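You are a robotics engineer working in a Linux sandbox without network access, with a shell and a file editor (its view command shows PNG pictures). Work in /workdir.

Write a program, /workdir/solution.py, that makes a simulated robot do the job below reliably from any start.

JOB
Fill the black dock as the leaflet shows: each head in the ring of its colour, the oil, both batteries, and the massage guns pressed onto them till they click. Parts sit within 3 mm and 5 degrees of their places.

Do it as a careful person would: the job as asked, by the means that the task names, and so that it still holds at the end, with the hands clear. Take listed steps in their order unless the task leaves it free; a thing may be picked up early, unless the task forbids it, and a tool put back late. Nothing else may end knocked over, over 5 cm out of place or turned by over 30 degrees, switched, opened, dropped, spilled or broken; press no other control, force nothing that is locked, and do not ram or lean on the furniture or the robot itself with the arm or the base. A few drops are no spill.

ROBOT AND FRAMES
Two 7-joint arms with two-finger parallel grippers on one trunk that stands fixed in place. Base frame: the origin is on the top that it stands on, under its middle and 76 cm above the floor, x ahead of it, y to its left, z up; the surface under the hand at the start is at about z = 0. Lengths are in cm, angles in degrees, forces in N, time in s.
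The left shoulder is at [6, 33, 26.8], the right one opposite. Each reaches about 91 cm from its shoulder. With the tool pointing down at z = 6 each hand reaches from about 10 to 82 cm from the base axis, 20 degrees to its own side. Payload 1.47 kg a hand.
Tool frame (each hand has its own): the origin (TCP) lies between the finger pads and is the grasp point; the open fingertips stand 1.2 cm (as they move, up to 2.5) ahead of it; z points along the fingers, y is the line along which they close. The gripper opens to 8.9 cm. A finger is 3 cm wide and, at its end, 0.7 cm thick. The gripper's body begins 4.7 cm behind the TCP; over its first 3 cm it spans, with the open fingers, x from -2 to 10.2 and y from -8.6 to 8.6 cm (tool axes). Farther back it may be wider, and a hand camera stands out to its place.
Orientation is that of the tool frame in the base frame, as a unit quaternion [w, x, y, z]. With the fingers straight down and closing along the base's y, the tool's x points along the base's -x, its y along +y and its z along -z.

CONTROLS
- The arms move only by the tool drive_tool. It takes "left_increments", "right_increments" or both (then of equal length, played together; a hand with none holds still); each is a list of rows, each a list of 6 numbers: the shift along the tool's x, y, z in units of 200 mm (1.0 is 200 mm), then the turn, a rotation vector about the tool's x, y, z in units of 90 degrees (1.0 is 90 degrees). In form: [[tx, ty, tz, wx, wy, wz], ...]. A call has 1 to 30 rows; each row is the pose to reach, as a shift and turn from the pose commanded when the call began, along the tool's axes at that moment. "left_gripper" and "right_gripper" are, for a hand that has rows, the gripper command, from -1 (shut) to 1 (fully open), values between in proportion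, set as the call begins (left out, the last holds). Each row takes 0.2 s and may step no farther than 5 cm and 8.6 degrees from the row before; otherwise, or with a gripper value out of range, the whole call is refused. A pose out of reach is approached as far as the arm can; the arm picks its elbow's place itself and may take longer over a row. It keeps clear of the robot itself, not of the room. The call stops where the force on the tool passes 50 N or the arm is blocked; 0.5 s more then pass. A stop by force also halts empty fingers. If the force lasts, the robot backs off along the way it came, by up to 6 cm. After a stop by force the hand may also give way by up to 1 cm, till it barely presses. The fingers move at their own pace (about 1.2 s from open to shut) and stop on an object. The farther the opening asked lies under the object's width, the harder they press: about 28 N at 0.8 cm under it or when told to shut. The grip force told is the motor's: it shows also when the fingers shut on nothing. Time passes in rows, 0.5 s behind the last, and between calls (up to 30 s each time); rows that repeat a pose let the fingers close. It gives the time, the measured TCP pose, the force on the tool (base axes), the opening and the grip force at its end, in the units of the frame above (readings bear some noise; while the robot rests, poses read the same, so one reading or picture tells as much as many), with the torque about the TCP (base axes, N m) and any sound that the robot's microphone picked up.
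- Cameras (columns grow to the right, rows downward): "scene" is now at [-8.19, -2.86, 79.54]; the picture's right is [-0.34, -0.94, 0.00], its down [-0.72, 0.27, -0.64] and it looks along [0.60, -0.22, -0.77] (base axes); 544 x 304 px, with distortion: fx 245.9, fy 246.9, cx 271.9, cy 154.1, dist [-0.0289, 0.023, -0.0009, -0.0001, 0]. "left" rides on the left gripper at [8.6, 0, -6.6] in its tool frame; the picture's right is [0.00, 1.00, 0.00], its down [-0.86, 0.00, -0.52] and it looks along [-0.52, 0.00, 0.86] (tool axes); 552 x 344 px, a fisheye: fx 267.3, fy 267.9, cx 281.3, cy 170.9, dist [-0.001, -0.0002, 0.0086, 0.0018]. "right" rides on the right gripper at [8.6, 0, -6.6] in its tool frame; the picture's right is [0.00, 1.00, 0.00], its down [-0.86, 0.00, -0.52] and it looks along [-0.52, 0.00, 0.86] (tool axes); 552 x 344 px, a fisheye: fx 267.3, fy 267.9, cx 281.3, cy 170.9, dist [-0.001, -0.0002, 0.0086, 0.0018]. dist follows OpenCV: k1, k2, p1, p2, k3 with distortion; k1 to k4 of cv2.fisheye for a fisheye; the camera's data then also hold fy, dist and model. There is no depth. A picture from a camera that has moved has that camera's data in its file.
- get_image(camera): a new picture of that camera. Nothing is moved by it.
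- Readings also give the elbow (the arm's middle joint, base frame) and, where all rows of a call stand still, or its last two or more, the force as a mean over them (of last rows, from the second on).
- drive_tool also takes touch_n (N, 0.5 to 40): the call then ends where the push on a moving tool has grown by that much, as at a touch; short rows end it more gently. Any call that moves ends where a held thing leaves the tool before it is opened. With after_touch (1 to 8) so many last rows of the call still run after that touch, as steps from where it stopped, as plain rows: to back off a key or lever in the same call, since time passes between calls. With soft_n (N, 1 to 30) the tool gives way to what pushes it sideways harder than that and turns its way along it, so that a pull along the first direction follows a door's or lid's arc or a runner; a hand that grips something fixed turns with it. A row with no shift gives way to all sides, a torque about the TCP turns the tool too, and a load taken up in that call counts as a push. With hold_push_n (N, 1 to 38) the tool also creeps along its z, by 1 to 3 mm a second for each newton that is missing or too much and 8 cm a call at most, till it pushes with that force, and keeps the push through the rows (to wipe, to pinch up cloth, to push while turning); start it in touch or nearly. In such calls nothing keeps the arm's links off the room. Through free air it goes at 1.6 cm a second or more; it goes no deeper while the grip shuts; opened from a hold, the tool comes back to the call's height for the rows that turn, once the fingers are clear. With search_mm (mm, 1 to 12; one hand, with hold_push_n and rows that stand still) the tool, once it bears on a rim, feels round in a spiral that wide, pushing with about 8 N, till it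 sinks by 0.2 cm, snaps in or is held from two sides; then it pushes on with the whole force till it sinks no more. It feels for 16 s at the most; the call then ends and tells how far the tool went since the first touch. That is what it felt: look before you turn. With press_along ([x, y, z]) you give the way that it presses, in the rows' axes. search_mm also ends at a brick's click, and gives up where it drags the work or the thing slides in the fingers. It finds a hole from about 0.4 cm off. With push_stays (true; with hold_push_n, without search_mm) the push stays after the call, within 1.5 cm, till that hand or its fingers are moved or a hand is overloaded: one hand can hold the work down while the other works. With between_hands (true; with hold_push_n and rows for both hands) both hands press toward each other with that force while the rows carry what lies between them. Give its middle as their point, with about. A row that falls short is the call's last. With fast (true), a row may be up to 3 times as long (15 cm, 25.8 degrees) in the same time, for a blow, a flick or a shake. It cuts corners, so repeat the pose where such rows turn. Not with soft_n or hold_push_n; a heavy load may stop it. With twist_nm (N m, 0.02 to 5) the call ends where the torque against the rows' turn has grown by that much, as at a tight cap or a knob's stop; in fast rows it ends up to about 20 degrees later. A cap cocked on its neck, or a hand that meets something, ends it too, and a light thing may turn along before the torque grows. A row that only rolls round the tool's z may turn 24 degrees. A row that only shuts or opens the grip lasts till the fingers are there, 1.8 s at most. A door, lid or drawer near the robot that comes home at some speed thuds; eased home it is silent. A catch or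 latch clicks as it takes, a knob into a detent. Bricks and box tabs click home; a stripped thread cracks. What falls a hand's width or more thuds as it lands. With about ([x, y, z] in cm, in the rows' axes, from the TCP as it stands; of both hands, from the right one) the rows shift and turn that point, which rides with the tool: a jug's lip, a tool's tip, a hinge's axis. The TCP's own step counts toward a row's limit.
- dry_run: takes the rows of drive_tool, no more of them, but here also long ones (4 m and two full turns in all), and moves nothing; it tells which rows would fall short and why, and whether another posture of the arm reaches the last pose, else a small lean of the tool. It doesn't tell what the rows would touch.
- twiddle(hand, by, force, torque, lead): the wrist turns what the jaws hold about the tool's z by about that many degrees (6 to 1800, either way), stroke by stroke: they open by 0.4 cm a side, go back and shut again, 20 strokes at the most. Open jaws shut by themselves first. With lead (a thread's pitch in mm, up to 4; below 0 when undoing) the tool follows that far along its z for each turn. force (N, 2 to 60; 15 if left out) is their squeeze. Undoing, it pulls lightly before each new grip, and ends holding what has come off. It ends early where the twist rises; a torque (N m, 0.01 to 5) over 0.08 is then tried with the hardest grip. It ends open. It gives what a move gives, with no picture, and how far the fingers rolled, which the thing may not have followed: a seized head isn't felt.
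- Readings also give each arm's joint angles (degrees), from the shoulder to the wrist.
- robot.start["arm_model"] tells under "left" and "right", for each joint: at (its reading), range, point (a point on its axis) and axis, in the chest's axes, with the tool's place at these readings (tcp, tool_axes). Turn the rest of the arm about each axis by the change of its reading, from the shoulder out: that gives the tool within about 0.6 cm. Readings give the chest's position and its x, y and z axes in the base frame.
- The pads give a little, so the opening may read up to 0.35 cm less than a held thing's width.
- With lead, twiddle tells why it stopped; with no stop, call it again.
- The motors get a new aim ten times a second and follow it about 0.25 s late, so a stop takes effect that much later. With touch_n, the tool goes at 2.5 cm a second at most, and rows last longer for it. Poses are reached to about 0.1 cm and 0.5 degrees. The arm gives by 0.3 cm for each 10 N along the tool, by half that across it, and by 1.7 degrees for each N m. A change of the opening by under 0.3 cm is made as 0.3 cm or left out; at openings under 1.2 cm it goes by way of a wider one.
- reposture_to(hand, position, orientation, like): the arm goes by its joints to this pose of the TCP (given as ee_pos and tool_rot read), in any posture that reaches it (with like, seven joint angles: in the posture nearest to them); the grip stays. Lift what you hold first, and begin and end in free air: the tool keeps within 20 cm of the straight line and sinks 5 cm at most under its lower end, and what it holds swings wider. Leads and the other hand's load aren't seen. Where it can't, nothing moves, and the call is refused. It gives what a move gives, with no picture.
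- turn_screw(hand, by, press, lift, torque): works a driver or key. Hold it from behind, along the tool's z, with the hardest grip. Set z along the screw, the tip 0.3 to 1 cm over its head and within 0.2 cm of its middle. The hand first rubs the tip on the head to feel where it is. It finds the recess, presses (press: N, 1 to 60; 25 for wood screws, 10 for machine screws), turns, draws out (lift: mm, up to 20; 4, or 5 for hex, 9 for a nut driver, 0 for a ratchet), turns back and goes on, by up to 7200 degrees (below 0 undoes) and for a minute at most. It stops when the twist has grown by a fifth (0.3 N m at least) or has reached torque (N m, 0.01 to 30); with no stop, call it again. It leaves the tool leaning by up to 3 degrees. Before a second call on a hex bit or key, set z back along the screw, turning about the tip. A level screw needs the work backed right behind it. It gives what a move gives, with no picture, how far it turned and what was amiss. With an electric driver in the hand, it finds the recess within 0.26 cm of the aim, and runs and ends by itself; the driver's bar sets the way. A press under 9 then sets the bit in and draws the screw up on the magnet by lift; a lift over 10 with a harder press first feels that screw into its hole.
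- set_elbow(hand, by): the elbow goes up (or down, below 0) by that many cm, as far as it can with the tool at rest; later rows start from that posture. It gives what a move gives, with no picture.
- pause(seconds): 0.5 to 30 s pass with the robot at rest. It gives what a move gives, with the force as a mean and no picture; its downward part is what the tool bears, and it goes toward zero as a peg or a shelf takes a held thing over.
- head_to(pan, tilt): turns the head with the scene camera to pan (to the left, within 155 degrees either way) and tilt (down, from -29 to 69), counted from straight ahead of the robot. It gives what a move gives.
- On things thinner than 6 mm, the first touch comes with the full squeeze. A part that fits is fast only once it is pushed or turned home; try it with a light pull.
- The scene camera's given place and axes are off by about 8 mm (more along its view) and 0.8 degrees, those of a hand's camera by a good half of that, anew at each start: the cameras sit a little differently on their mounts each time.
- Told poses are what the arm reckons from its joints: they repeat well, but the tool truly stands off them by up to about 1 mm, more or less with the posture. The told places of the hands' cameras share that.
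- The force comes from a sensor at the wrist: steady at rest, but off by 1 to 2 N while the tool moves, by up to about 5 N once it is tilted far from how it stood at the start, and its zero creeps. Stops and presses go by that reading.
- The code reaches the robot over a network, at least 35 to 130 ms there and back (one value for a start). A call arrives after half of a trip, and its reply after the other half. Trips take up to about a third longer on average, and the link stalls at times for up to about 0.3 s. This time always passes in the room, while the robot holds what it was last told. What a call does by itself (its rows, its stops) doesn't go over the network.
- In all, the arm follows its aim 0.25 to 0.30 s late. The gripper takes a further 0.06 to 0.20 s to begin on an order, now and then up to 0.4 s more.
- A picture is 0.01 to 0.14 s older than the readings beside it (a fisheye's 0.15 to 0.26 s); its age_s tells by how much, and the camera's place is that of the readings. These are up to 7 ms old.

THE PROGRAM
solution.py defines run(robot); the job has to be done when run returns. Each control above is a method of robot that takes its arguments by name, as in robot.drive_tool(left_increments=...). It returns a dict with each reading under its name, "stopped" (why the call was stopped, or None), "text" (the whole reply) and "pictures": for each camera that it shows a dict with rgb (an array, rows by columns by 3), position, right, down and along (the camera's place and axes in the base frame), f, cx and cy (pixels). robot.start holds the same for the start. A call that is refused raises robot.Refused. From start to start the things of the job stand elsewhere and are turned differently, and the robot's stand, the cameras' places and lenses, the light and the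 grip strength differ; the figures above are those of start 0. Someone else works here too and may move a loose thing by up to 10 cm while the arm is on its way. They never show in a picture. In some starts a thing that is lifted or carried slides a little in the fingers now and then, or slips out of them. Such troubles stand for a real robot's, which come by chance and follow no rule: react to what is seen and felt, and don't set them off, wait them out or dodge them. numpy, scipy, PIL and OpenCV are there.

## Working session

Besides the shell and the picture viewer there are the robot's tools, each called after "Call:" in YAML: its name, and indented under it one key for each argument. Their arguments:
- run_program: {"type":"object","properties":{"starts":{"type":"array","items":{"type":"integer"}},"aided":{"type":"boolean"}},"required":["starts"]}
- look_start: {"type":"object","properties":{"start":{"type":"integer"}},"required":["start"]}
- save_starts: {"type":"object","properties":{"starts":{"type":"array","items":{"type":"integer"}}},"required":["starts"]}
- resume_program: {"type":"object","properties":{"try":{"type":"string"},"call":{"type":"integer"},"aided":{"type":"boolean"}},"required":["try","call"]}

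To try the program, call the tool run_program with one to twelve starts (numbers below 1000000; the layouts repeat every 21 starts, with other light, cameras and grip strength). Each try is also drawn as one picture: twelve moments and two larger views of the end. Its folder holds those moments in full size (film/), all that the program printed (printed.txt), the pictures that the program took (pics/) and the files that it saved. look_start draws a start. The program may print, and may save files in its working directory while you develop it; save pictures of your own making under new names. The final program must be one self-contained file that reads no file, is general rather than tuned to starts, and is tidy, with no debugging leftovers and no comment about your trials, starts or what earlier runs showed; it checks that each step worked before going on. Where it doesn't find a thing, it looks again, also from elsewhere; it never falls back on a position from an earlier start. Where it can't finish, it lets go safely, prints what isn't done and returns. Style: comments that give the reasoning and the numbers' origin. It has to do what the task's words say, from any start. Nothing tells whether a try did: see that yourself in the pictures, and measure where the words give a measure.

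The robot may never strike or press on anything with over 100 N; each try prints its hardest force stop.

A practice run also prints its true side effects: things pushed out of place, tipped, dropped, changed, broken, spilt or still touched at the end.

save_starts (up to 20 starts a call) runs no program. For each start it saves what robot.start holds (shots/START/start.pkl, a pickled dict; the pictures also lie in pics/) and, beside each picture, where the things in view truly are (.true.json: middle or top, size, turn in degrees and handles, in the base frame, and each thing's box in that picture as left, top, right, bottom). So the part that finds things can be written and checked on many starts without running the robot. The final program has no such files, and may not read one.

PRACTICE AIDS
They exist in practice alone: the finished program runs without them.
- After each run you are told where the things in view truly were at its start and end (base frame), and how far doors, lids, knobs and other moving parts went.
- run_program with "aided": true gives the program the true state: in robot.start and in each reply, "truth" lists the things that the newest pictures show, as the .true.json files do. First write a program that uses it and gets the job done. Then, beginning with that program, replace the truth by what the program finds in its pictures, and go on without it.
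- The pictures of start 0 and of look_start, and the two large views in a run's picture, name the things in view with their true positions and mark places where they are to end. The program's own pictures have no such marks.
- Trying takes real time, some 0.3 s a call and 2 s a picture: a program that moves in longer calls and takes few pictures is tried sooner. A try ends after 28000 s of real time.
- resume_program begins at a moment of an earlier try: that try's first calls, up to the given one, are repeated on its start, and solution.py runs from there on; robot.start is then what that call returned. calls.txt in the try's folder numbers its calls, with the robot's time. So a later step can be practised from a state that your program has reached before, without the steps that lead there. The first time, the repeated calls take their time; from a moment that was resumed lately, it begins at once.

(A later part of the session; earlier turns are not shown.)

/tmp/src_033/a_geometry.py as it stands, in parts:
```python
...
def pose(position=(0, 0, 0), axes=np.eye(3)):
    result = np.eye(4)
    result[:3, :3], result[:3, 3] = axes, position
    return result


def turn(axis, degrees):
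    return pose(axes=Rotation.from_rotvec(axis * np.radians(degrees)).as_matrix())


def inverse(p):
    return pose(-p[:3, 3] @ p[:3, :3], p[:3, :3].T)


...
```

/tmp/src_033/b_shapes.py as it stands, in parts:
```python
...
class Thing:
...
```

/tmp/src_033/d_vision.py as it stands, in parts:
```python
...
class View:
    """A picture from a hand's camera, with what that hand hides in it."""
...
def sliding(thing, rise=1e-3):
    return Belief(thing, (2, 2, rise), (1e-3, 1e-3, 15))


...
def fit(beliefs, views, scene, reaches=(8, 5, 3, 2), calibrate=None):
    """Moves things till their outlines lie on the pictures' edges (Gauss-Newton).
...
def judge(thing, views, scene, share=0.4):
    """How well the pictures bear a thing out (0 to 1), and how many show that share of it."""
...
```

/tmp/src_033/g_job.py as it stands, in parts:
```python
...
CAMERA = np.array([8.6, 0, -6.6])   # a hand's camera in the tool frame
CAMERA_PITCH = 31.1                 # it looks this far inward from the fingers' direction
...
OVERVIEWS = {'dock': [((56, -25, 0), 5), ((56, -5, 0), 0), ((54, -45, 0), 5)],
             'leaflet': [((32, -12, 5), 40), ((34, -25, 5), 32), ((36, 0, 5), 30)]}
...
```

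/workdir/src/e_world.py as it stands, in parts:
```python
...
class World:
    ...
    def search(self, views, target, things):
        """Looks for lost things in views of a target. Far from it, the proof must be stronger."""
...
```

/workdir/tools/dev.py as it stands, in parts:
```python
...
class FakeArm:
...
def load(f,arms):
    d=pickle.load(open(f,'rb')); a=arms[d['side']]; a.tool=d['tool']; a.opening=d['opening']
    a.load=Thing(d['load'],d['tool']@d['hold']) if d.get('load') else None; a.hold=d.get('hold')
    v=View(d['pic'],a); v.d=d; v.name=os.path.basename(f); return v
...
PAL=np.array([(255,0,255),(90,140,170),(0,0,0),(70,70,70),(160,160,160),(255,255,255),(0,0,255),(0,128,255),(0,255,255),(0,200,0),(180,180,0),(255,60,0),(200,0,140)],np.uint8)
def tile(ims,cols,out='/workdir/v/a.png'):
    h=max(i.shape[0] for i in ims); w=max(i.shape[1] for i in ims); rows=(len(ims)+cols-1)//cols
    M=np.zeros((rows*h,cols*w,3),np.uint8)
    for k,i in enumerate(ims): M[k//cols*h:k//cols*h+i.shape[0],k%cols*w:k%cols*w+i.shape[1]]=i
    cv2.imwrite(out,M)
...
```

Call:
run_program:
  starts: [1008,1009,1010,1011,1012,1013,1014]

```text
start 1008: the program ran to its end; ended at 677 s after 303 calls; force stops 0; side effects: none; picture: runs/033_start1008/film.png
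truly, at the start (base frame, cm): massage gun dock middle [51.3, -27.1, 1.4], turned 10.0 degrees; ball massage head middle [62.0, -4.9, 3.9], turned 94.0 degrees; flat massage head middle [60.8, 11.1, 3.0], turned 94.0 degrees; bullet massage head middle [63.5, -47.4, 3.8], turned 87.0 degrees; fork massage head middle [58.8, 2.9, 3.6], turned 142.0 degrees; wedge massage head middle [62.8, -63.4, 3.6], turned 87.0 degrees; cushion massage head middle [61.7, -52.3, 3.5], turned 107.0 degrees; massage oil bottle middle [54.9, -44.4, 5.4], turned 87.0 degrees; gun battery middle [54.0, -65.4, 4.1], turned 87.0 degrees; gun battery middle [52.0, 12.9, 4.1], turned 94.0 degrees; massage gun middle [54.4, -54.9, 6.0], turned 177.0 degrees; massage gun middle [52.7, 2.4, 6.0], turned 4.0 degrees; massage gun dock leaflet middle [24.0, -11.8, 13.3], turned 96.0 degrees; right massage gun parts tray middle [56.7, 2.8, 1.0], turned 94.0 degrees; left massage gun parts tray middle [58.4, -55.2, 1.0], turned 87.0 degrees; tee shirt middle [11.4, -56.0, 2.2], its own corners (two of the hem, then the upper outer ends) [[-14.1, -44.6, 0.3], [-14.0, -60.9, 0.9], [20.4, -65.5, 3.5], [21.5, -45.3, 4.6]], the middle of its top edge [33.5, -56.4, 0.8], 34% lying open
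truly, at the end (base frame, cm): massage gun dock middle [51.4, -27.1, 1.4], turned 10.0 degrees; ball massage head middle [45.2, -35.4, 4.3], turned 37.0 degrees; flat massage head middle [52.6, -34.2, 3.4], turned 22.0 degrees; bullet massage head middle [60.0, -32.9, 4.2], turned 60.0 degrees; fork massage head middle [44.3, -29.7, 4.0], turned 10.0 degrees; wedge massage head middle [51.6, -28.4, 4.0], turned 9.0 degrees; cushion massage head middle [59.0, -27.2, 3.9], turned 87.0 degrees; massage oil bottle middle [50.4, -21.1, 5.8], turned 147.0 degrees; gun battery middle [57.8, -20.0, 4.5], turned -171.0 degrees; gun battery middle [43.0, -22.5, 4.5], turned 10.0 degrees; massage gun middle [43.0, -23.0, 11.9], turned 10.0 degrees; massage gun middle [57.9, -20.5, 11.9], turned 9.0 degrees; table box left latch middle [31.3, 32.7, 11.9], turned to 148.0 degrees (shut 0.0, open 150.0); storage box middle [31.0, 50.0, 8.0], turned 91.0 degrees; green t-shirt middle [53.7, 48.0, 3.0], its own corners (two of the hem, then the upper outer ends) [[61.4, 45.9, 0.2], [54.8, 50.9, 0.5], [54.9, 56.6, 0.1], [59.2, 39.1, 0.1]], the middle of its top edge [43.8, 50.5, 0.9], 18% lying open; left massage gun parts tray middle [58.4, -55.2, 1.0], turned 87.0 degrees
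truly, parts that move: table box left latch turns from 0 (shut) to 150 (open) degrees: 148 at the start, 148 to 148 on the way, 148 at the end
The dock is filled and both guns have clicked.

start 1009: the program ran to its end; ended at 659 s after 290 calls; force stops 0; side effects: none; picture: runs/033_start1009/film.png
truly, at the start (base frame, cm): massage gun dock middle [53.4, -21.0, 1.4], turned 81.0 degrees; ball massage head middle [64.7, 2.2, 3.9], turned 95.0 degrees; flat massage head middle [63.2, 18.1, 3.0], turned 95.0 degrees; bullet massage head middle [66.3, -43.0, 3.8], turned 92.0 degrees; fork massage head middle [64.0, 10.2, 3.6], turned 95.0 degrees; wedge massage head middle [66.9, -59.0, 3.6], turned 92.0 degrees; cushion massage head middle [66.3, -53.6, 3.5], turned 92.0 degrees; massage oil bottle middle [57.5, -40.7, 5.4], turned 92.0 degrees; gun battery middle [58.3, -61.7, 4.1], turned 92.0 degrees; gun battery middle [54.4, 19.7, 4.1], turned 95.0 degrees; massage gun middle [57.9, -51.2, 6.0], turned -178.0 degrees; massage gun middle [53.1, 3.7, 6.0], turned -100.0 degrees; massage gun dock leaflet middle [26.5, -14.6, 13.3], turned 96.0 degrees; right massage gun parts tray middle [59.3, 9.7, 1.0], turned 95.0 degrees; sports vest middle [18.0, -80.7, 3.7], its own corners (two of the hem, then the upper outer ends) [[38.6, -84.7, 0.2], [-4.3, -78.4, 0.9], [8.7, -81.5, 4.1], [31.2, -84.8, 4.0]], the middle of its top edge [20.4, -82.1, 7.2], 30% lying open; shorts middle [16.1, -70.9, 1.0], its own corners (two of the hem, then the upper outer ends) [[42.3, -80.6, 0.2], [37.3, -57.5, 0.2], [-9.2, -63.8, 1.4], [-3.7, -83.6, 0.2]], the middle of its top edge [-7.2, -72.0, 0.6], 49% lying open
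truly, at the end (base frame, cm): massage gun dock middle [53.4, -21.0, 1.4], turned 81.0 degrees; ball massage head middle [59.4, -29.6, 4.3], turned 73.0 degrees; flat massage head middle [60.5, -22.1, 3.4], turned 20.0 degrees; bullet massage head middle [61.7, -14.7, 4.2], turned 130.0 degrees; fork massage head middle [53.6, -28.5, 4.0], turned 80.0 degrees; wedge massage head middle [54.8, -21.2, 4.0], turned 80.0 degrees; cushion massage head middle [56.0, -13.9, 3.9], turned 158.0 degrees; massage oil bottle middle [47.5, -20.1, 5.8], turned 156.0 degrees; gun battery middle [48.7, -12.6, 4.5], turned -99.0 degrees; gun battery middle [46.3, -27.5, 4.5], turned 80.0 degrees; massage gun middle [46.8, -27.6, 11.9], turned 80.0 degrees; massage gun middle [49.2, -12.7, 11.9], turned 81.0 degrees; table box left latch middle [36.3, 37.7, 11.9], turned to 148.0 degrees (shut 0.0, open 150.0); storage box middle [36.0, 55.0, 8.0], turned 91.0 degrees; green t-shirt middle [58.7, 53.0, 3.0], its own corners (two of the hem, then the upper outer ends) [[66.4, 50.9, 0.2], [59.8, 55.9, 0.5], [59.9, 61.6, 0.1], [64.2, 44.1, 0.1]], the middle of its top edge [48.8, 55.5, 0.9], 18% lying open; left massage gun parts tray middle [61.9, -51.1, 1.0], turned 92.0 degrees
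truly, parts that move: table box left latch turns from 0 (shut) to 150 (open) degrees: 148 at the start, 148 to 148 on the way, 148 at the end
The dock is filled and both guns have clicked.

start 1010: the program ran to its end; ended at 911 s after 391 calls; force stops 0; side effects: none; picture: runs/033_start1010/film.png
truly, at the start (base frame, cm): massage gun dock middle [59.1, -20.3, 1.4], turned 86.0 degrees; ball massage head middle [64.7, 0.2, 3.9], turned 92.0 degrees; flat massage head middle [64.2, 16.2, 3.0], turned 92.0 degrees; bullet massage head middle [67.7, -44.6, 3.8], turned 81.0 degrees; fork massage head middle [64.5, 8.2, 3.6], turned 92.0 degrees; wedge massage head middle [65.1, -60.4, 3.6], turned 81.0 degrees; cushion massage head middle [64.7, -51.5, 3.5], turned 58.0 degrees; massage oil bottle middle [59.5, -40.6, 5.4], turned 81.0 degrees; gun battery middle [56.1, -61.3, 4.1], turned 81.0 degrees; gun battery middle [55.4, 18.3, 4.1], turned 92.0 degrees; massage gun middle [57.8, -51.0, 6.0], turned 171.0 degrees; massage gun middle [56.8, 2.7, 3.0], turned 4.0 degrees; massage gun dock leaflet middle [25.2, -14.5, 13.3], turned 88.0 degrees; left massage gun parts tray middle [61.8, -51.7, 1.0], turned 81.0 degrees; tee shirt middle [16.4, -51.0, 2.2], its own corners (two of the hem, then the upper outer ends) [[-9.1, -39.6, 0.3], [-9.0, -55.9, 0.9], [25.4, -60.5, 3.5], [26.5, -40.3, 4.6]], the middle of its top edge [38.5, -51.4, 0.8], 34% lying open; right massage gun parts tray middle [59.8, 8.0, 1.0], turned 92.0 degrees
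truly, at the end (base frame, cm): massage gun dock middle [59.1, -20.3, 1.4], turned 86.0 degrees; ball massage head middle [65.7, -28.3, 4.3], turned 101.0 degrees; flat massage head middle [66.3, -20.8, 3.4], turned 42.0 degrees; bullet massage head middle [66.9, -13.4, 4.2], turned 95.0 degrees; fork massage head middle [60.0, -27.8, 4.0], turned 87.0 degrees; wedge massage head middle [60.5, -20.3, 4.0], turned 87.0 degrees; cushion massage head middle [61.1, -12.9, 3.9], turned 99.0 degrees; massage oil bottle middle [53.2, -19.8, 5.8], turned 142.0 degrees; gun battery middle [53.6, -12.3, 4.5], turned -94.0 degrees; gun battery middle [52.5, -27.4, 4.5], turned 86.0 degrees; massage gun middle [53.0, -27.4, 11.9], turned 86.0 degrees; massage gun middle [54.1, -12.3, 11.9], turned 87.0 degrees; table box left latch middle [36.3, 37.7, 11.9], turned to 148.0 degrees (shut 0.0, open 150.0); storage box middle [36.0, 55.0, 8.0], turned 91.0 degrees; green t-shirt middle [58.7, 53.0, 3.0], its own corners (two of the hem, then the upper outer ends) [[66.4, 50.9, 0.2], [59.8, 55.9, 0.5], [59.9, 61.6, 0.1], [64.2, 44.1, 0.1]], the middle of its top edge [48.8, 55.5, 0.9], 18% lying open; left massage gun parts tray middle [61.8, -51.7, 1.0], turned 81.0 degrees
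truly, parts that move: table box left latch turns from 0 (shut) to 150 (open) degrees: 148 at the start, 148 to 148 on the way, 148 at the end; table box right latch turns from 0 (shut) to 150 (open) degrees: 148 at the start, 148 to 148 on the way, 148 at the end
The dock is filled and both guns have clicked.

start 1011: the program ran to its end; ended at 881 s after 388 calls; force stops 0; side effects: none; picture: runs/033_start1011/film.png
truly, at the start (base frame, cm): massage gun dock middle [62.0, -22.1, 1.4], turned 91.0 degrees; ball massage head middle [66.1, -1.6, 3.9], turned 92.0 degrees; flat massage head middle [65.6, 14.4, 3.0], turned 92.0 degrees; bullet massage head middle [66.1, -42.4, 3.8], turned 95.0 degrees; fork massage head middle [64.0, 4.9, 3.6], turned -152.0 degrees; wedge massage head middle [67.6, -58.4, 3.6], turned 95.0 degrees; cushion massage head middle [66.8, -50.4, 3.5], turned 95.0 degrees; massage oil bottle middle [57.2, -40.6, 5.4], turned 95.0 degrees; gun battery middle [59.1, -61.6, 4.1], turned 95.0 degrees; gun battery middle [56.9, 16.6, 4.1], turned 92.0 degrees; massage gun middle [58.2, -51.1, 6.0], turned -175.0 degrees; massage gun middle [57.2, 6.1, 6.0], turned 2.0 degrees; table box left latch middle [36.3, 37.7, 11.9], turned to 148.0 degrees (shut 0.0, open 150.0); storage box middle [36.0, 55.0, 8.0], turned 91.0 degrees; green t-shirt middle [58.7, 53.0, 3.0], its own corners (two of the hem, then the upper outer ends) [[66.4, 50.9, 0.2], [59.8, 55.9, 0.5], [59.9, 61.6, 0.1], [64.2, 44.1, 0.1]], the middle of its top edge [48.8, 55.5, 0.9], 18% lying open; table box right latch middle [35.7, 72.3, 11.9], turned to 148.0 degrees (shut 0.0, open 150.0)
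truly, at the end (base frame, cm): massage gun dock middle [62.0, -22.1, 1.4], turned 91.0 degrees; ball massage head middle [69.4, -29.3, 4.3], turned 63.0 degrees; flat massage head middle [69.2, -21.8, 3.4], turned 61.0 degrees; bullet massage head middle [69.1, -14.4, 4.2], turned 120.0 degrees; fork massage head middle [63.6, -29.6, 4.0], turned -88.0 degrees; wedge massage head middle [63.4, -22.0, 4.0], turned 93.0 degrees; cushion massage head middle [63.3, -14.5, 3.9], turned 128.0 degrees; massage oil bottle middle [56.1, -22.2, 5.8], turned 150.0 degrees; gun battery middle [55.9, -14.7, 4.5], turned -89.0 degrees; gun battery middle [56.3, -29.6, 4.5], turned -89.0 degrees; massage gun middle [56.8, -29.6, 11.9], turned 91.0 degrees; massage gun middle [56.4, -14.7, 11.9], turned 91.0 degrees; table box left latch middle [36.3, 37.7, 11.9], turned to 148.0 degrees (shut 0.0, open 150.0); storage box middle [36.0, 55.0, 8.0], turned 91.0 degrees; green t-shirt middle [58.7, 53.0, 3.0], its own corners (two of the hem, then the upper outer ends) [[66.4, 50.9, 0.2], [59.8, 55.9, 0.5], [59.9, 61.6, 0.1], [64.2, 44.1, 0.1]], the middle of its top edge [48.8, 55.5, 0.9], 18% lying open; left massage gun parts tray middle [62.2, -50.8, 1.0], turned 95.0 degrees
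truly, parts that move: table box left latch turns from 0 (shut) to 150 (open) degrees: 148 at the start, 148 to 148 on the way, 148 at the end; table box right latch turns from 0 (shut) to 150 (open) degrees: 148 at the start, 148 to 148 on the way, 148 at the end
Looking again: stopped in row 8 (right hand): the held thing left the tool; the commanded pose is now the measured one
The dock is filled and both guns have clicked.

start 1012: the program ran to its end; ended at 732 s after 311 calls; force stops 0; side effects: none; picture: runs/033_start1012/film.png
truly, at the start (base frame, cm): massage gun dock middle [55.4, -18.3, 1.4], turned -1.0 degrees; ball massage head middle [66.7, -0.3, 3.9], turned 90.0 degrees; flat massage head middle [66.7, 15.7, 3.0], turned 90.0 degrees; bullet massage head middle [66.2, -39.4, 3.8], turned 92.0 degrees; fork massage head middle [63.9, 9.4, 3.6], turned 112.0 degrees; wedge massage head middle [66.8, -55.4, 3.6], turned 92.0 degrees; cushion massage head middle [65.9, -50.0, 3.5], turned -166.0 degrees; massage oil bottle middle [57.4, -37.1, 5.4], turned 92.0 degrees; gun battery middle [58.2, -58.1, 4.1], turned 92.0 degrees; gun battery middle [58.0, 18.1, 4.1], turned 90.0 degrees; massage gun middle [57.8, -47.6, 6.0], turned -178.0 degrees; massage gun middle [58.0, 7.6, 6.0], turned 0.0 degrees; massage gun dock leaflet middle [24.0, -12.0, 13.3], turned 93.0 degrees; left massage gun parts tray middle [61.8, -47.6, 1.0], turned 92.0 degrees; right massage gun parts tray middle [62.0, 7.7, 1.0], turned 90.0 degrees; tee shirt middle [16.4, -51.0, 2.2], its own corners (two of the hem, then the upper outer ends) [[-9.1, -39.6, 0.3], [-9.0, -55.9, 0.9], [25.4, -60.5, 3.5], [26.5, -40.3, 4.6]], the middle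 of its top edge [38.5, -51.4, 0.8], 34% lying open
truly, at the end (base frame, cm): massage gun dock middle [55.4, -18.3, 1.4], turned -1.0 degrees; ball massage head middle [47.8, -25.5, 4.3], turned 101.0 degrees; flat massage head middle [55.3, -25.5, 3.4], turned 122.0 degrees; bullet massage head middle [62.8, -25.6, 4.2], turned 148.0 degrees; fork massage head middle [47.9, -19.7, 4.0], turned -2.0 degrees; wedge massage head middle [55.3, -19.8, 4.0], turned 179.0 degrees; cushion massage head middle [62.9, -19.8, 3.9], turned -113.0 degrees; massage oil bottle middle [55.5, -12.4, 5.8], turned 163.0 degrees; gun battery middle [63.0, -12.5, 4.5], turned 179.0 degrees; gun battery middle [48.0, -12.3, 4.5], turned -1.0 degrees; massage gun middle [47.9, -12.8, 11.9], turned -1.0 degrees; massage gun middle [63.0, -13.0, 11.9], turned -1.0 degrees; table box left latch middle [36.3, 37.7, 11.9], turned to 148.0 degrees (shut 0.0, open 150.0); storage box middle [36.0, 55.0, 8.0], turned 91.0 degrees; green t-shirt middle [58.7, 53.0, 3.0], its own corners (two of the hem, then the upper outer ends) [[66.4, 50.9, 0.2], [59.8, 55.9, 0.5], [59.9, 61.6, 0.1], [64.2, 44.1, 0.1]], the middle of its top edge [48.8, 55.5, 0.9], 18% lying open; left massage gun parts tray middle [61.7, -47.6, 1.0], turned 92.0 degrees
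truly, parts that move: table box left latch turns from 0 (shut) to 150 (open) degrees: 148 at the start, 148 to 148 on the way, 148 at the end
The dock is filled and both guns have clicked.

start 1013: the program ran to its end; ended at 7640 s after 4507 calls; force stops 0; side effects: none; picture: runs/033_start1013/film.png
truly, at the start (base frame, cm): massage gun dock middle [59.1, -26.5, 1.4], turned 85.0 degrees; ball massage head middle [68.1, -4.4, 3.9], turned 93.0 degrees; flat massage head middle [67.2, 11.6, 3.0], turned 93.0 degrees; bullet massage head middle [65.0, -47.2, 3.8], turned 98.0 degrees; fork massage head middle [65.9, 1.8, 3.6], turned -100.0 degrees; wedge massage head middle [67.1, -63.0, 3.6], turned 98.0 degrees; cushion massage head middle [66.0, -55.1, 3.5], turned 98.0 degrees; massage oil bottle middle [56.0, -45.7, 5.4], turned 98.0 degrees; gun battery middle [58.8, -66.6, 4.1], turned 98.0 degrees; gun battery middle [58.3, 13.5, 4.1], turned 93.0 degrees; massage gun middle [57.4, -56.1, 6.0], turned -172.0 degrees; massage gun middle [57.2, -0.9, 6.0], turned 85.0 degrees; massage gun dock leaflet middle [31.3, -15.3, 13.3], turned 77.0 degrees; left massage gun parts tray middle [61.4, -55.7, 1.0], turned 98.0 degrees; right massage gun parts tray middle [62.9, 3.3, 1.0], turned 93.0 degrees; tee shirt middle [16.4, -56.0, 2.2], its own corners (two of the hem, then the upper outer ends) [[-9.1, -44.6, 0.3], [-9.0, -60.9, 0.9], [25.4, -65.5, 3.5], [26.5, -45.3, 4.6]], the middle of its top edge [38.5, -56.4, 0.8], 34% lying open
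truly, at the end (base frame, cm): massage gun dock middle [59.1, -26.5, 1.4], turned 85.0 degrees; ball massage head middle [68.1, -4.4, 3.9], turned 93.0 degrees; flat massage head middle [67.2, 11.6, 3.0], turned 93.0 degrees; bullet massage head middle [65.0, -47.2, 3.8], turned 98.0 degrees; fork massage head middle [65.9, 1.8, 3.6], turned -100.0 degrees; wedge massage head middle [67.1, -63.0, 3.6], turned 98.0 degrees; cushion massage head middle [66.0, -55.1, 3.5], turned 98.0 degrees; massage oil bottle middle [56.0, -45.7, 5.4], turned 98.0 degrees; gun battery middle [58.8, -66.6, 4.1], turned 98.0 degrees; gun battery middle [58.3, 13.5, 4.1], turned 93.0 degrees; massage gun middle [57.4, -56.1, 6.0], turned -172.0 degrees; massage gun middle [57.2, -0.9, 6.0], turned 85.0 degrees; table box left latch middle [36.3, 32.7, 11.9], turned to 148.0 degrees (shut 0.0, open 150.0); storage box middle [36.0, 50.0, 8.0], turned 91.0 degrees; green t-shirt middle [58.7, 48.0, 3.0], its own corners (two of the hem, then the upper outer ends) [[66.4, 45.9, 0.2], [59.8, 50.9, 0.5], [59.9, 56.6, 0.1], [64.2, 39.1, 0.1]], the middle of its top edge [48.8, 50.5, 0.9], 18% lying open; table box right latch middle [35.7, 67.3, 11.9], turned to 148.0 degrees (shut 0.0, open 150.0)
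truly, parts that move: table box left latch turns from 0 (shut) to 150 (open) degrees: 148 at the start, 148 to 148 on the way, 148 at the end; table box right latch turns from 0 (shut) to 150 (open) degrees: 148 at the start, 148 to 148 on the way, 148 at the end
ock is not to be seen
Looking again: the dock is not to be seen
Looking again: the dock is not to be seen
Looking again: the dock is not to be seen
Looking again: the dock is not to be seen
Looking again: the dock is not to be seen
Looking again: the dock is not to be seen
Looking again: the dock is not to be seen
Looking again: the dock is not to be seen
Looking again: the dock is not to be seen
Looking again: the dock is not to be seen
Looking again: the dock is not to be seen
Looking again: the dock is not to be seen
Looking again: the dock is not to be seen
Looking again: the dock is not to be seen
Looking again: the dock is not to be seen
Looking again: the dock is not to be seen
Looking again: the dock is not to be seen
Looking again: the dock is not to be seen
Looking again: the dock is not to be seen
Looking again: the dock is not to be seen
Looking again: the dock is not to be seen
Looking again: the dock is not to be seen
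Looking again: the dock is not to be seen
Looking again: the dock is not to be seen
Looking again: the dock is not to be seen
Looking again: the dock is not to be seen
Looking again: the dock is not to be seen
Looking again: the dock is not to be seen
Looking again: the dock is not to be seen
Looking again: the dock is not to be seen
Looking again: the dock is not to be seen
Looking again: the dock is not to be seen
Looking again: the dock is not to be seen
Looking again: the dock is not to be seen
Looking again: the dock is not to be seen
Looking again: the dock is not to be seen
Looking again: the dock is not to be seen
Looking again: the dock is not to be seen
Looking again: the dock is not to be seen
Looking again: the dock is not to be seen
Looking again: the dock is not to be seen
Looking again: the dock is not to be seen
Looking again: the dock is not to be seen
Looking again: the dock is not to be seen
Looking again: the dock is not to be seen
Looking again: the dock is not to be seen
Looking again: the dock is not to be seen
Looking again: the dock is not to be seen
Looking again: the dock is not to be seen
Looking again: the dock is not to be seen
Looking again: the dock is not to be seen
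Looking again: the dock is not to be seen
Looking again: the dock is not to be seen
Looking again: the dock is not to be seen
Looking again: the dock is not to be seen
Looking again: the dock is not to be seen
Looking again: the dock is not to be seen
Not done: cushion, wedge, fork, bullet, flat, ball, oil, battery, battery, gun, gun

start 1014: the program ran to its end; ended at 719 s after 319 calls; force stops 0; side effects: none; picture: runs/033_start1014/film.png
truly, at the start (base frame, cm): massage gun dock middle [56.2, -20.6, 1.4], turned 90.0 degrees; ball massage head middle [65.6, 1.8, 3.9], turned 98.0 degrees; flat massage head middle [63.5, 17.6, 3.0], turned 98.0 degrees; bullet massage head middle [66.7, -41.4, 3.8], turned 89.0 degrees; fork massage head middle [64.5, 9.7, 3.6], turned 98.0 degrees; wedge massage head middle [66.5, -57.4, 3.6], turned 89.0 degrees; cushion massage head middle [66.6, -49.4, 3.5], turned 89.0 degrees; massage oil bottle middle [58.0, -38.7, 5.4], turned 89.0 degrees; gun battery middle [57.7, -59.6, 4.1], turned 89.0 degrees; gun battery middle [54.5, 18.8, 4.1], turned 98.0 degrees; massage gun middle [57.9, -49.2, 6.0], turned 179.0 degrees; massage gun middle [55.7, 4.1, 3.0], turned -30.0 degrees; massage gun dock leaflet middle [26.5, -12.0, 13.3], turned 85.0 degrees; left massage gun parts tray middle [61.9, -49.3, 1.0], turned 89.0 degrees; right massage gun parts tray middle [59.9, 9.0, 1.0], turned 98.0 degrees; tee shirt middle [16.4, -51.0, 2.2], its own corners (two of the hem, then the upper outer ends) [[-9.1, -39.6, 0.3], [-9.0, -55.9, 0.9], [25.4, -60.5, 3.5], [26.5, -40.3, 4.6]], the middle of its top edge [38.5, -51.4, 0.8], 34% lying open
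truly, at the end (base frame, cm): massage gun dock middle [56.2, -20.6, 1.4], turned 90.0 degrees; ball massage head middle [63.4, -28.0, 4.3], turned 85.0 degrees; flat massage head middle [63.5, -20.5, 3.4], turned 26.0 degrees; bullet massage head middle [63.5, -13.0, 4.2], turned 119.0 degrees; fork massage head middle [57.6, -28.0, 4.0], turned 89.0 degrees; wedge massage head middle [57.6, -20.6, 4.0], turned 89.0 degrees; cushion massage head middle [57.7, -13.0, 3.9], turned 114.0 degrees; massage oil bottle middle [50.2, -20.6, 5.8], turned 155.0 degrees; gun battery middle [50.2, -13.1, 4.5], turned -90.0 degrees; gun battery middle [50.2, -28.0, 4.5], turned 90.0 degrees; massage gun middle [50.7, -28.0, 11.9], turned 90.0 degrees; massage gun middle [50.7, -13.1, 11.9], turned 90.0 degrees; table box left latch middle [36.3, 37.7, 11.9], turned to 148.0 degrees (shut 0.0, open 150.0); storage box middle [36.0, 55.0, 8.0], turned 91.0 degrees; green t-shirt middle [58.7, 53.0, 3.0], its own corners (two of the hem, then the upper outer ends) [[66.4, 50.9, 0.2], [59.8, 55.9, 0.5], [59.9, 61.6, 0.1], [64.2, 44.1, 0.1]], the middle of its top edge [48.8, 55.5, 0.9], 18% lying open; left massage gun parts tray middle [61.8, -49.3, 1.0], turned 89.0 degrees
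truly, parts that move: table box left latch turns from 0 (shut) to 150 (open) degrees: 148 at the start, 148 to 148 on the way, 148 at the end
The dock is filled and both guns have clicked.
```

```bash
cd /workdir; head -8 runs/033_start1013/printed.txt; sort runs/033_start1013/printed.txt | uniq -c; head -60 runs/033_start1013/calls.txt | cut -c1-160; ls runs/033_start1013/pics | head -20; ls runs/033_start1013/pics | wc -l; cat tools/mont.py
```

```text
Looking again: the dock is not to be seen
Looking again: the dock is not to be seen
Looking again: the dock is not to be seen
Looking again: the dock is not to be seen
Looking again: the dock is not to be seen
Looking again: the dock is not to be seen
Looking again: the dock is not to be seen
Looking again: the dock is not to be seen
    300 Looking again: the dock is not to be seen
      1 Not done: cushion, wedge, fork, bullet, flat, ball, oil, battery, battery, gun, gun
1 1.2 s drive_tool
2 4.6 s reposture_to
3 6.2 s drive_tool
4 10.2 s reposture_to
5 13.3 s drive_tool
6 14.4 s pause
7 14.4 s get_image
8 18.7 s drive_tool
9 19.7 s pause
10 19.8 s get_image
11 21.7 s set_elbow
12 26.4 s drive_tool
13 27.5 s pause
14 27.6 s get_image
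15 32.2 s drive_tool
16 33.3 s pause
17 33.4 s get_image
18 36.3 s pause
19 37.4 s drive_tool
20 40.4 s drive_tool
21 41.5 s pause
22 41.6 s get_image
23 45.4 s drive_tool
24 46.5 s pause
25 46.5 s get_image
26 48.4 s set_elbow
27 53.1 s drive_tool
28 54.2 s pause
29 54.3 s get_image
30 57.2 s pause
31 58.3 s drive_tool
32 60.9 s drive_tool
33 62.0 s drive_tool
34 63.0 s reposture_to
35 66.1 s drive_tool
36 67.2 s pause
37 67.3 s get_image
38 71.2 s drive_tool
39 72.2 s pause
40 72.3 s get_image
41 74.2 s set_elbow
42 78.9 s drive_tool
43 80.0 s pause
44 80.1 s get_image
45 83.1 s pause
46 84.1 s drive_tool
47 86.8 s drive_tool
48 87.8 s drive_tool
49 88.9 s reposture_to
50 91.9 s drive_tool
51 93.0 s pause
52 93.1 s get_image
53 97.0 s drive_tool
54 98.1 s pause
55 98.2 s get_image
56 100.0 s set_elbow
57 104.6 s drive_tool
58 105.7 s pause
59 105.8 s get_image
60 108.7 s pause
000_left.json
000_left.png
000_right.json
000_right.png
000_scene.json
000_scene.png
009_right.json
009_right.png
013_right.json
013_right.png
018_right.json
018_right.png
022_right.json
022_right.png
028_right.json
028_right.png
032_right.json
032_right.png
037_right.json
037_right.png
1808
import sys,cv2,numpy as np
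# mont.py out scale cols files...
out=sys.argv[1]; s=float(sys.argv[2]); cols=int(sys.argv[3]); ims=[]
for f in sys.argv[4:]:
    crop=None
    if ':' in f:
        f,c=f.split(':'); crop=list(map(int,c.split(',')))
    im=cv2.imread(f)
    if crop: im=im[crop[1]:crop[3],crop[0]:crop[2]]
    im=cv2.resize(im,None,fx=s,fy=s,interpolation=cv2.INTER_CUBIC if s>1 else cv2.INTER_AREA)
    ims.append(im)
h=max(i.shape[0] for i in ims); w=max(i.shape[1] for i in ims)
rows=(len(ims)+cols-1)//cols
M=np.zeros((rows*h,cols*w,3),np.uint8)
for k,i in enumerate(ims): M[k//cols*h:k//cols*h+i.shape[0],k%cols*w:k%cols*w+i.shape[1]]=i
cv2.imwrite(out,M)
```

View /workdir/runs/033_start1013/film.png

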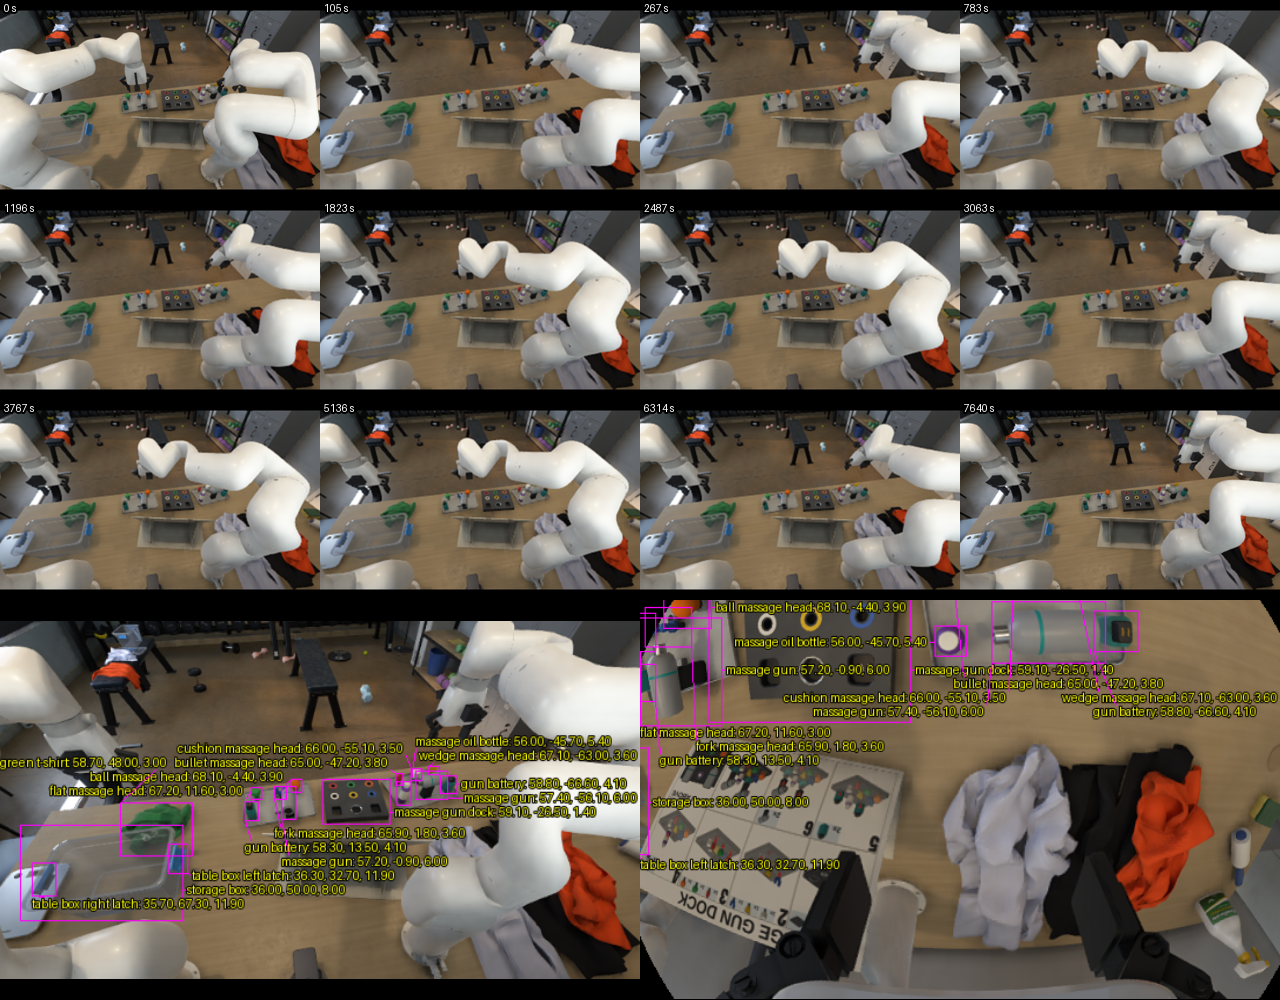

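```bash
cd /workdir; cat tools/dev.py | head -80; cat runs/033_start1013/pics/009_right.json; cat tools/t_lab.py
```

```text
import pickle,sys,glob,time,os
for f in sorted(glob.glob('/workdir/src/[a-z]_*.py')): exec(compile(open(f).read(),f,'exec'))
np.set_printoptions(precision=2,suppress=True,linewidth=200)
NAME={'massage gun dock':'dock','massage oil bottle':'oil','gun battery':'battery','massage gun':'gun','massage gun dock leaflet':'leaflet'}
def kind_of(n): return NAME.get(n) or ('tray' if n.endswith('parts tray') else n.split()[0] if n.endswith('massage head') else None)
class FakeArm:
    def __init__(s,side): s.side=side; s.mount=np.eye(4); s.load=None; s.tints=np.zeros((len(TINTS)-1,)*2)
def load(f,arms):
    d=pickle.load(open(f,'rb')); a=arms[d['side']]; a.tool=d['tool']; a.opening=d['opening']
    a.load=Thing(d['load'],d['tool']@d['hold']) if d.get('load') else None; a.hold=d.get('hold')
    v=View(d['pic'],a); v.d=d; v.name=os.path.basename(f); return v
def true_things(views):
    T={}
    for v in views:
        for t in v.d['truth']:
            k=kind_of(t['name'])
            if k:
                c=SHAPES[k].centre*[1,1,0]+[0,0,t['size'][2]/2]
                th=Thing(k,pose(t['centre'])@turn(Z,t['yaw'])@pose(-c)); th.t=t; T[k,tuple(t['centre'])]=th
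    return list(T.values())
def overlay(v,things,s=2,scene=None):
    im=cv2.resize(np.clip(v.rgb[:,:,::-1]*170,0,255).astype(np.uint8),None,fx=s,fy=s,interpolation=cv2.INTER_CUBIC)
    for t in things:
        P=v.outline(t,scene or things)[0]
        for u in (v.project(P)+.5)*s-.5: cv2.circle(im,tuple(np.round(u).astype(int)),0 if s<3 else 1,(255,0,255),-1)
    return im
PAL=np.array([(255,0,255),(90,140,170),(0,0,0),(70,70,70),(160,160,160),(255,255,255),(0,0,255),(0,128,255),(0,255,255),(0,200,0),(180,180,0),(255,60,0),(200,0,140)],np.uint8)
def tile(ims,cols,out='/workdir/v/a.png'):
    h=max(i.shape[0] for i in ims); w=max(i.shape[1] for i in ims); rows=(len(ims)+cols-1)//cols
    M=np.zeros((rows*h,cols*w,3),np.uint8)
    for k,i in enumerate(ims): M[k//cols*h:k//cols*h+i.shape[0],k%cols*w:k%cols*w+i.shape[1]]=i
    cv2.imwrite(out,M)
def showm(a): return '%s %s'%(a.mount[:3,3],np.degrees(spin(a.mount)))
def crop(v,t,scene,s=5,n=330):
    im=overlay(v,[t],s,scene); c=((v.project(t.centre)+.5)*s).astype(int); im=cv2.copyMakeBorder(im,n,n,n,n,0)
    c=np.clip(c,0,np.array(v.labels.shape[::-1])*s)
    return im[c[1]+n//2:c[1]+n//2+n,c[0]+n//2:c[0]+n//2+n]
TALLY={}
def loadn(run,n):
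    """A saved view with its own fake arm, and the things believed at that time."""
    d=(glob.glob('/workdir/runs/%s'%run)+glob.glob('/workdir/runs/%s*'%run))[0]; f=d+'/p_%03d.pkl'%n; side=pickle.load(open(f,'rb'))['side']
    a=FakeArm(side); a.tints=TALLY.setdefault((run,side),a.tints); v=load(f,{side:a}); a.mount=v.d['mount']; v.things=[Thing(k,p) for k,p,_ in v.d['things']]; v.n=n
    return v
def label(im,s): cv2.putText(im,str(s),(6,22),0,.7,(0,255,255),2); return im
{"position": [59.92, -25.08, 43.32], "right": [-0.0005, -1.0, 0.0029], "down": [-0.9954, 0.0008, 0.096], "along": [-0.096, -0.0029, -0.9954], "f": 267.3, "cx": 281.3, "cy": 170.9, "fy": 267.9, "dist": [-0.001, -0.0002, 0.0086, 0.0018], "model": "fisheye", "age_s": 0.221}exec(open('/workdir/tools/dev.py').read())
ims=[]
for d in sys.argv[1].split(','):
    arms={s:FakeArm(s) for s in('left','right')}
    for n in sys.argv[2].split(','):
        v=load(glob.glob(f'/workdir/runs/{d}')[0]+'/p_%s.pkl'%n,arms)
        ims+=[np.clip(v.rgb[:,:,::-1]*170,0,255).astype(np.uint8)[:,90:460],PAL[v.labels][:,90:460]]
tile(ims,6)
```

```bash
cd /workdir; P=runs/033_start1013/pics; python tools/mont.py v/m1013.png 1 2 $P/009_right.png $P/013_right.png $P/018_right.png $P/022_right.png
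```

```text
(no output)
```

View /workdir/v/m1013.png

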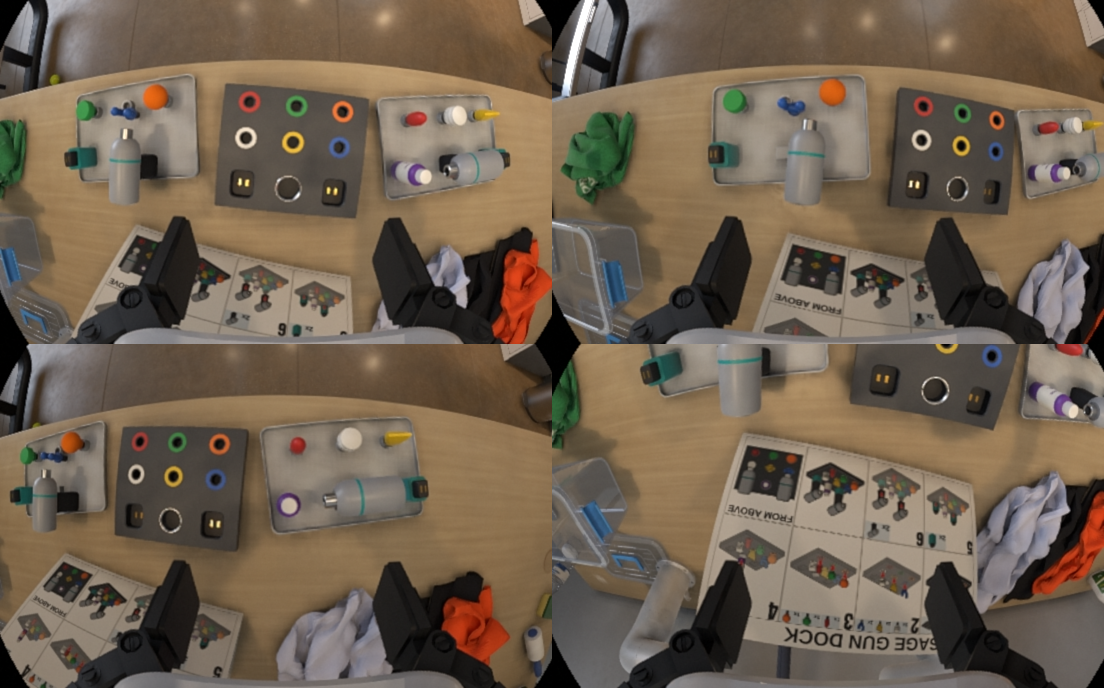

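```bash
cd /workdir; cat >> tools/dev.py <<'E'
import json
def loadpng(f,arm,opening=8.88):
    """A view from a run's own picture; the tool's pose follows from the camera's."""
    d=json.load(open(f[:-4]+'.json')); d['rgb']=cv2.imread(f)[:,:,::-1].copy()
    axes=Rotation.from_matrix(np.array([d[k] for k in ('right','down','along')]).T).as_matrix()
    c,s=np.cos(np.radians(CAMERA_PITCH)),np.sin(np.radians(CAMERA_PITCH))
    arm.tool=pose(d['position'],axes)@inverse(pose(CAMERA,np.array([(0,1,0),(-c,0,-s),(-s,0,c)]).T)); arm.opening=opening; arm.load=None
    v=View(d,arm); v.name=os.path.basename(f); return v
E
cat > tools/t_1013.py <<'E'
exec(open('/workdir/tools/dev.py').read())
a=FakeArm('right'); ims=[]
w=World()
for n,(t,p) in zip(('009','013','018'),OVERVIEWS['dock']):
    v=loadpng('/workdir/runs/033_start1013/pics/%s_right.png'%n,a)
    ims+=[np.clip(v.rgb[:,:,::-1]*170,0,255).astype(np.uint8),PAL[v.labels]]
    true=Thing('dock',pose((59.1,-26.5,0))@turn(Z,85))
    fit([sliding(true,1)],[v],[]); print(n,'true dock',true.pose[:3,3],judge(true,[v],[]))
    w=World(); w.search([v],t,[w.dock]); print(' found',w.dock in w.things,w.dock.pose[:3,3])
tile(ims,2)
E
python tools/t_1013.py
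```

```text
009 true dock [ 59.03 -26.85  -1.66] (np.float64(0.849176164115923), np.int64(1))
 found False [0. 0. 0.]
013 true dock [ 59.05 -26.84  -1.64] (np.float64(0.7759817648974277), np.int64(1))
 found False [0. 0. 0.]
018 true dock [ 59.21 -26.81  -1.76] (np.float64(0.8437191558441558), np.int64(1))
 found False [0. 0. 0.]
```

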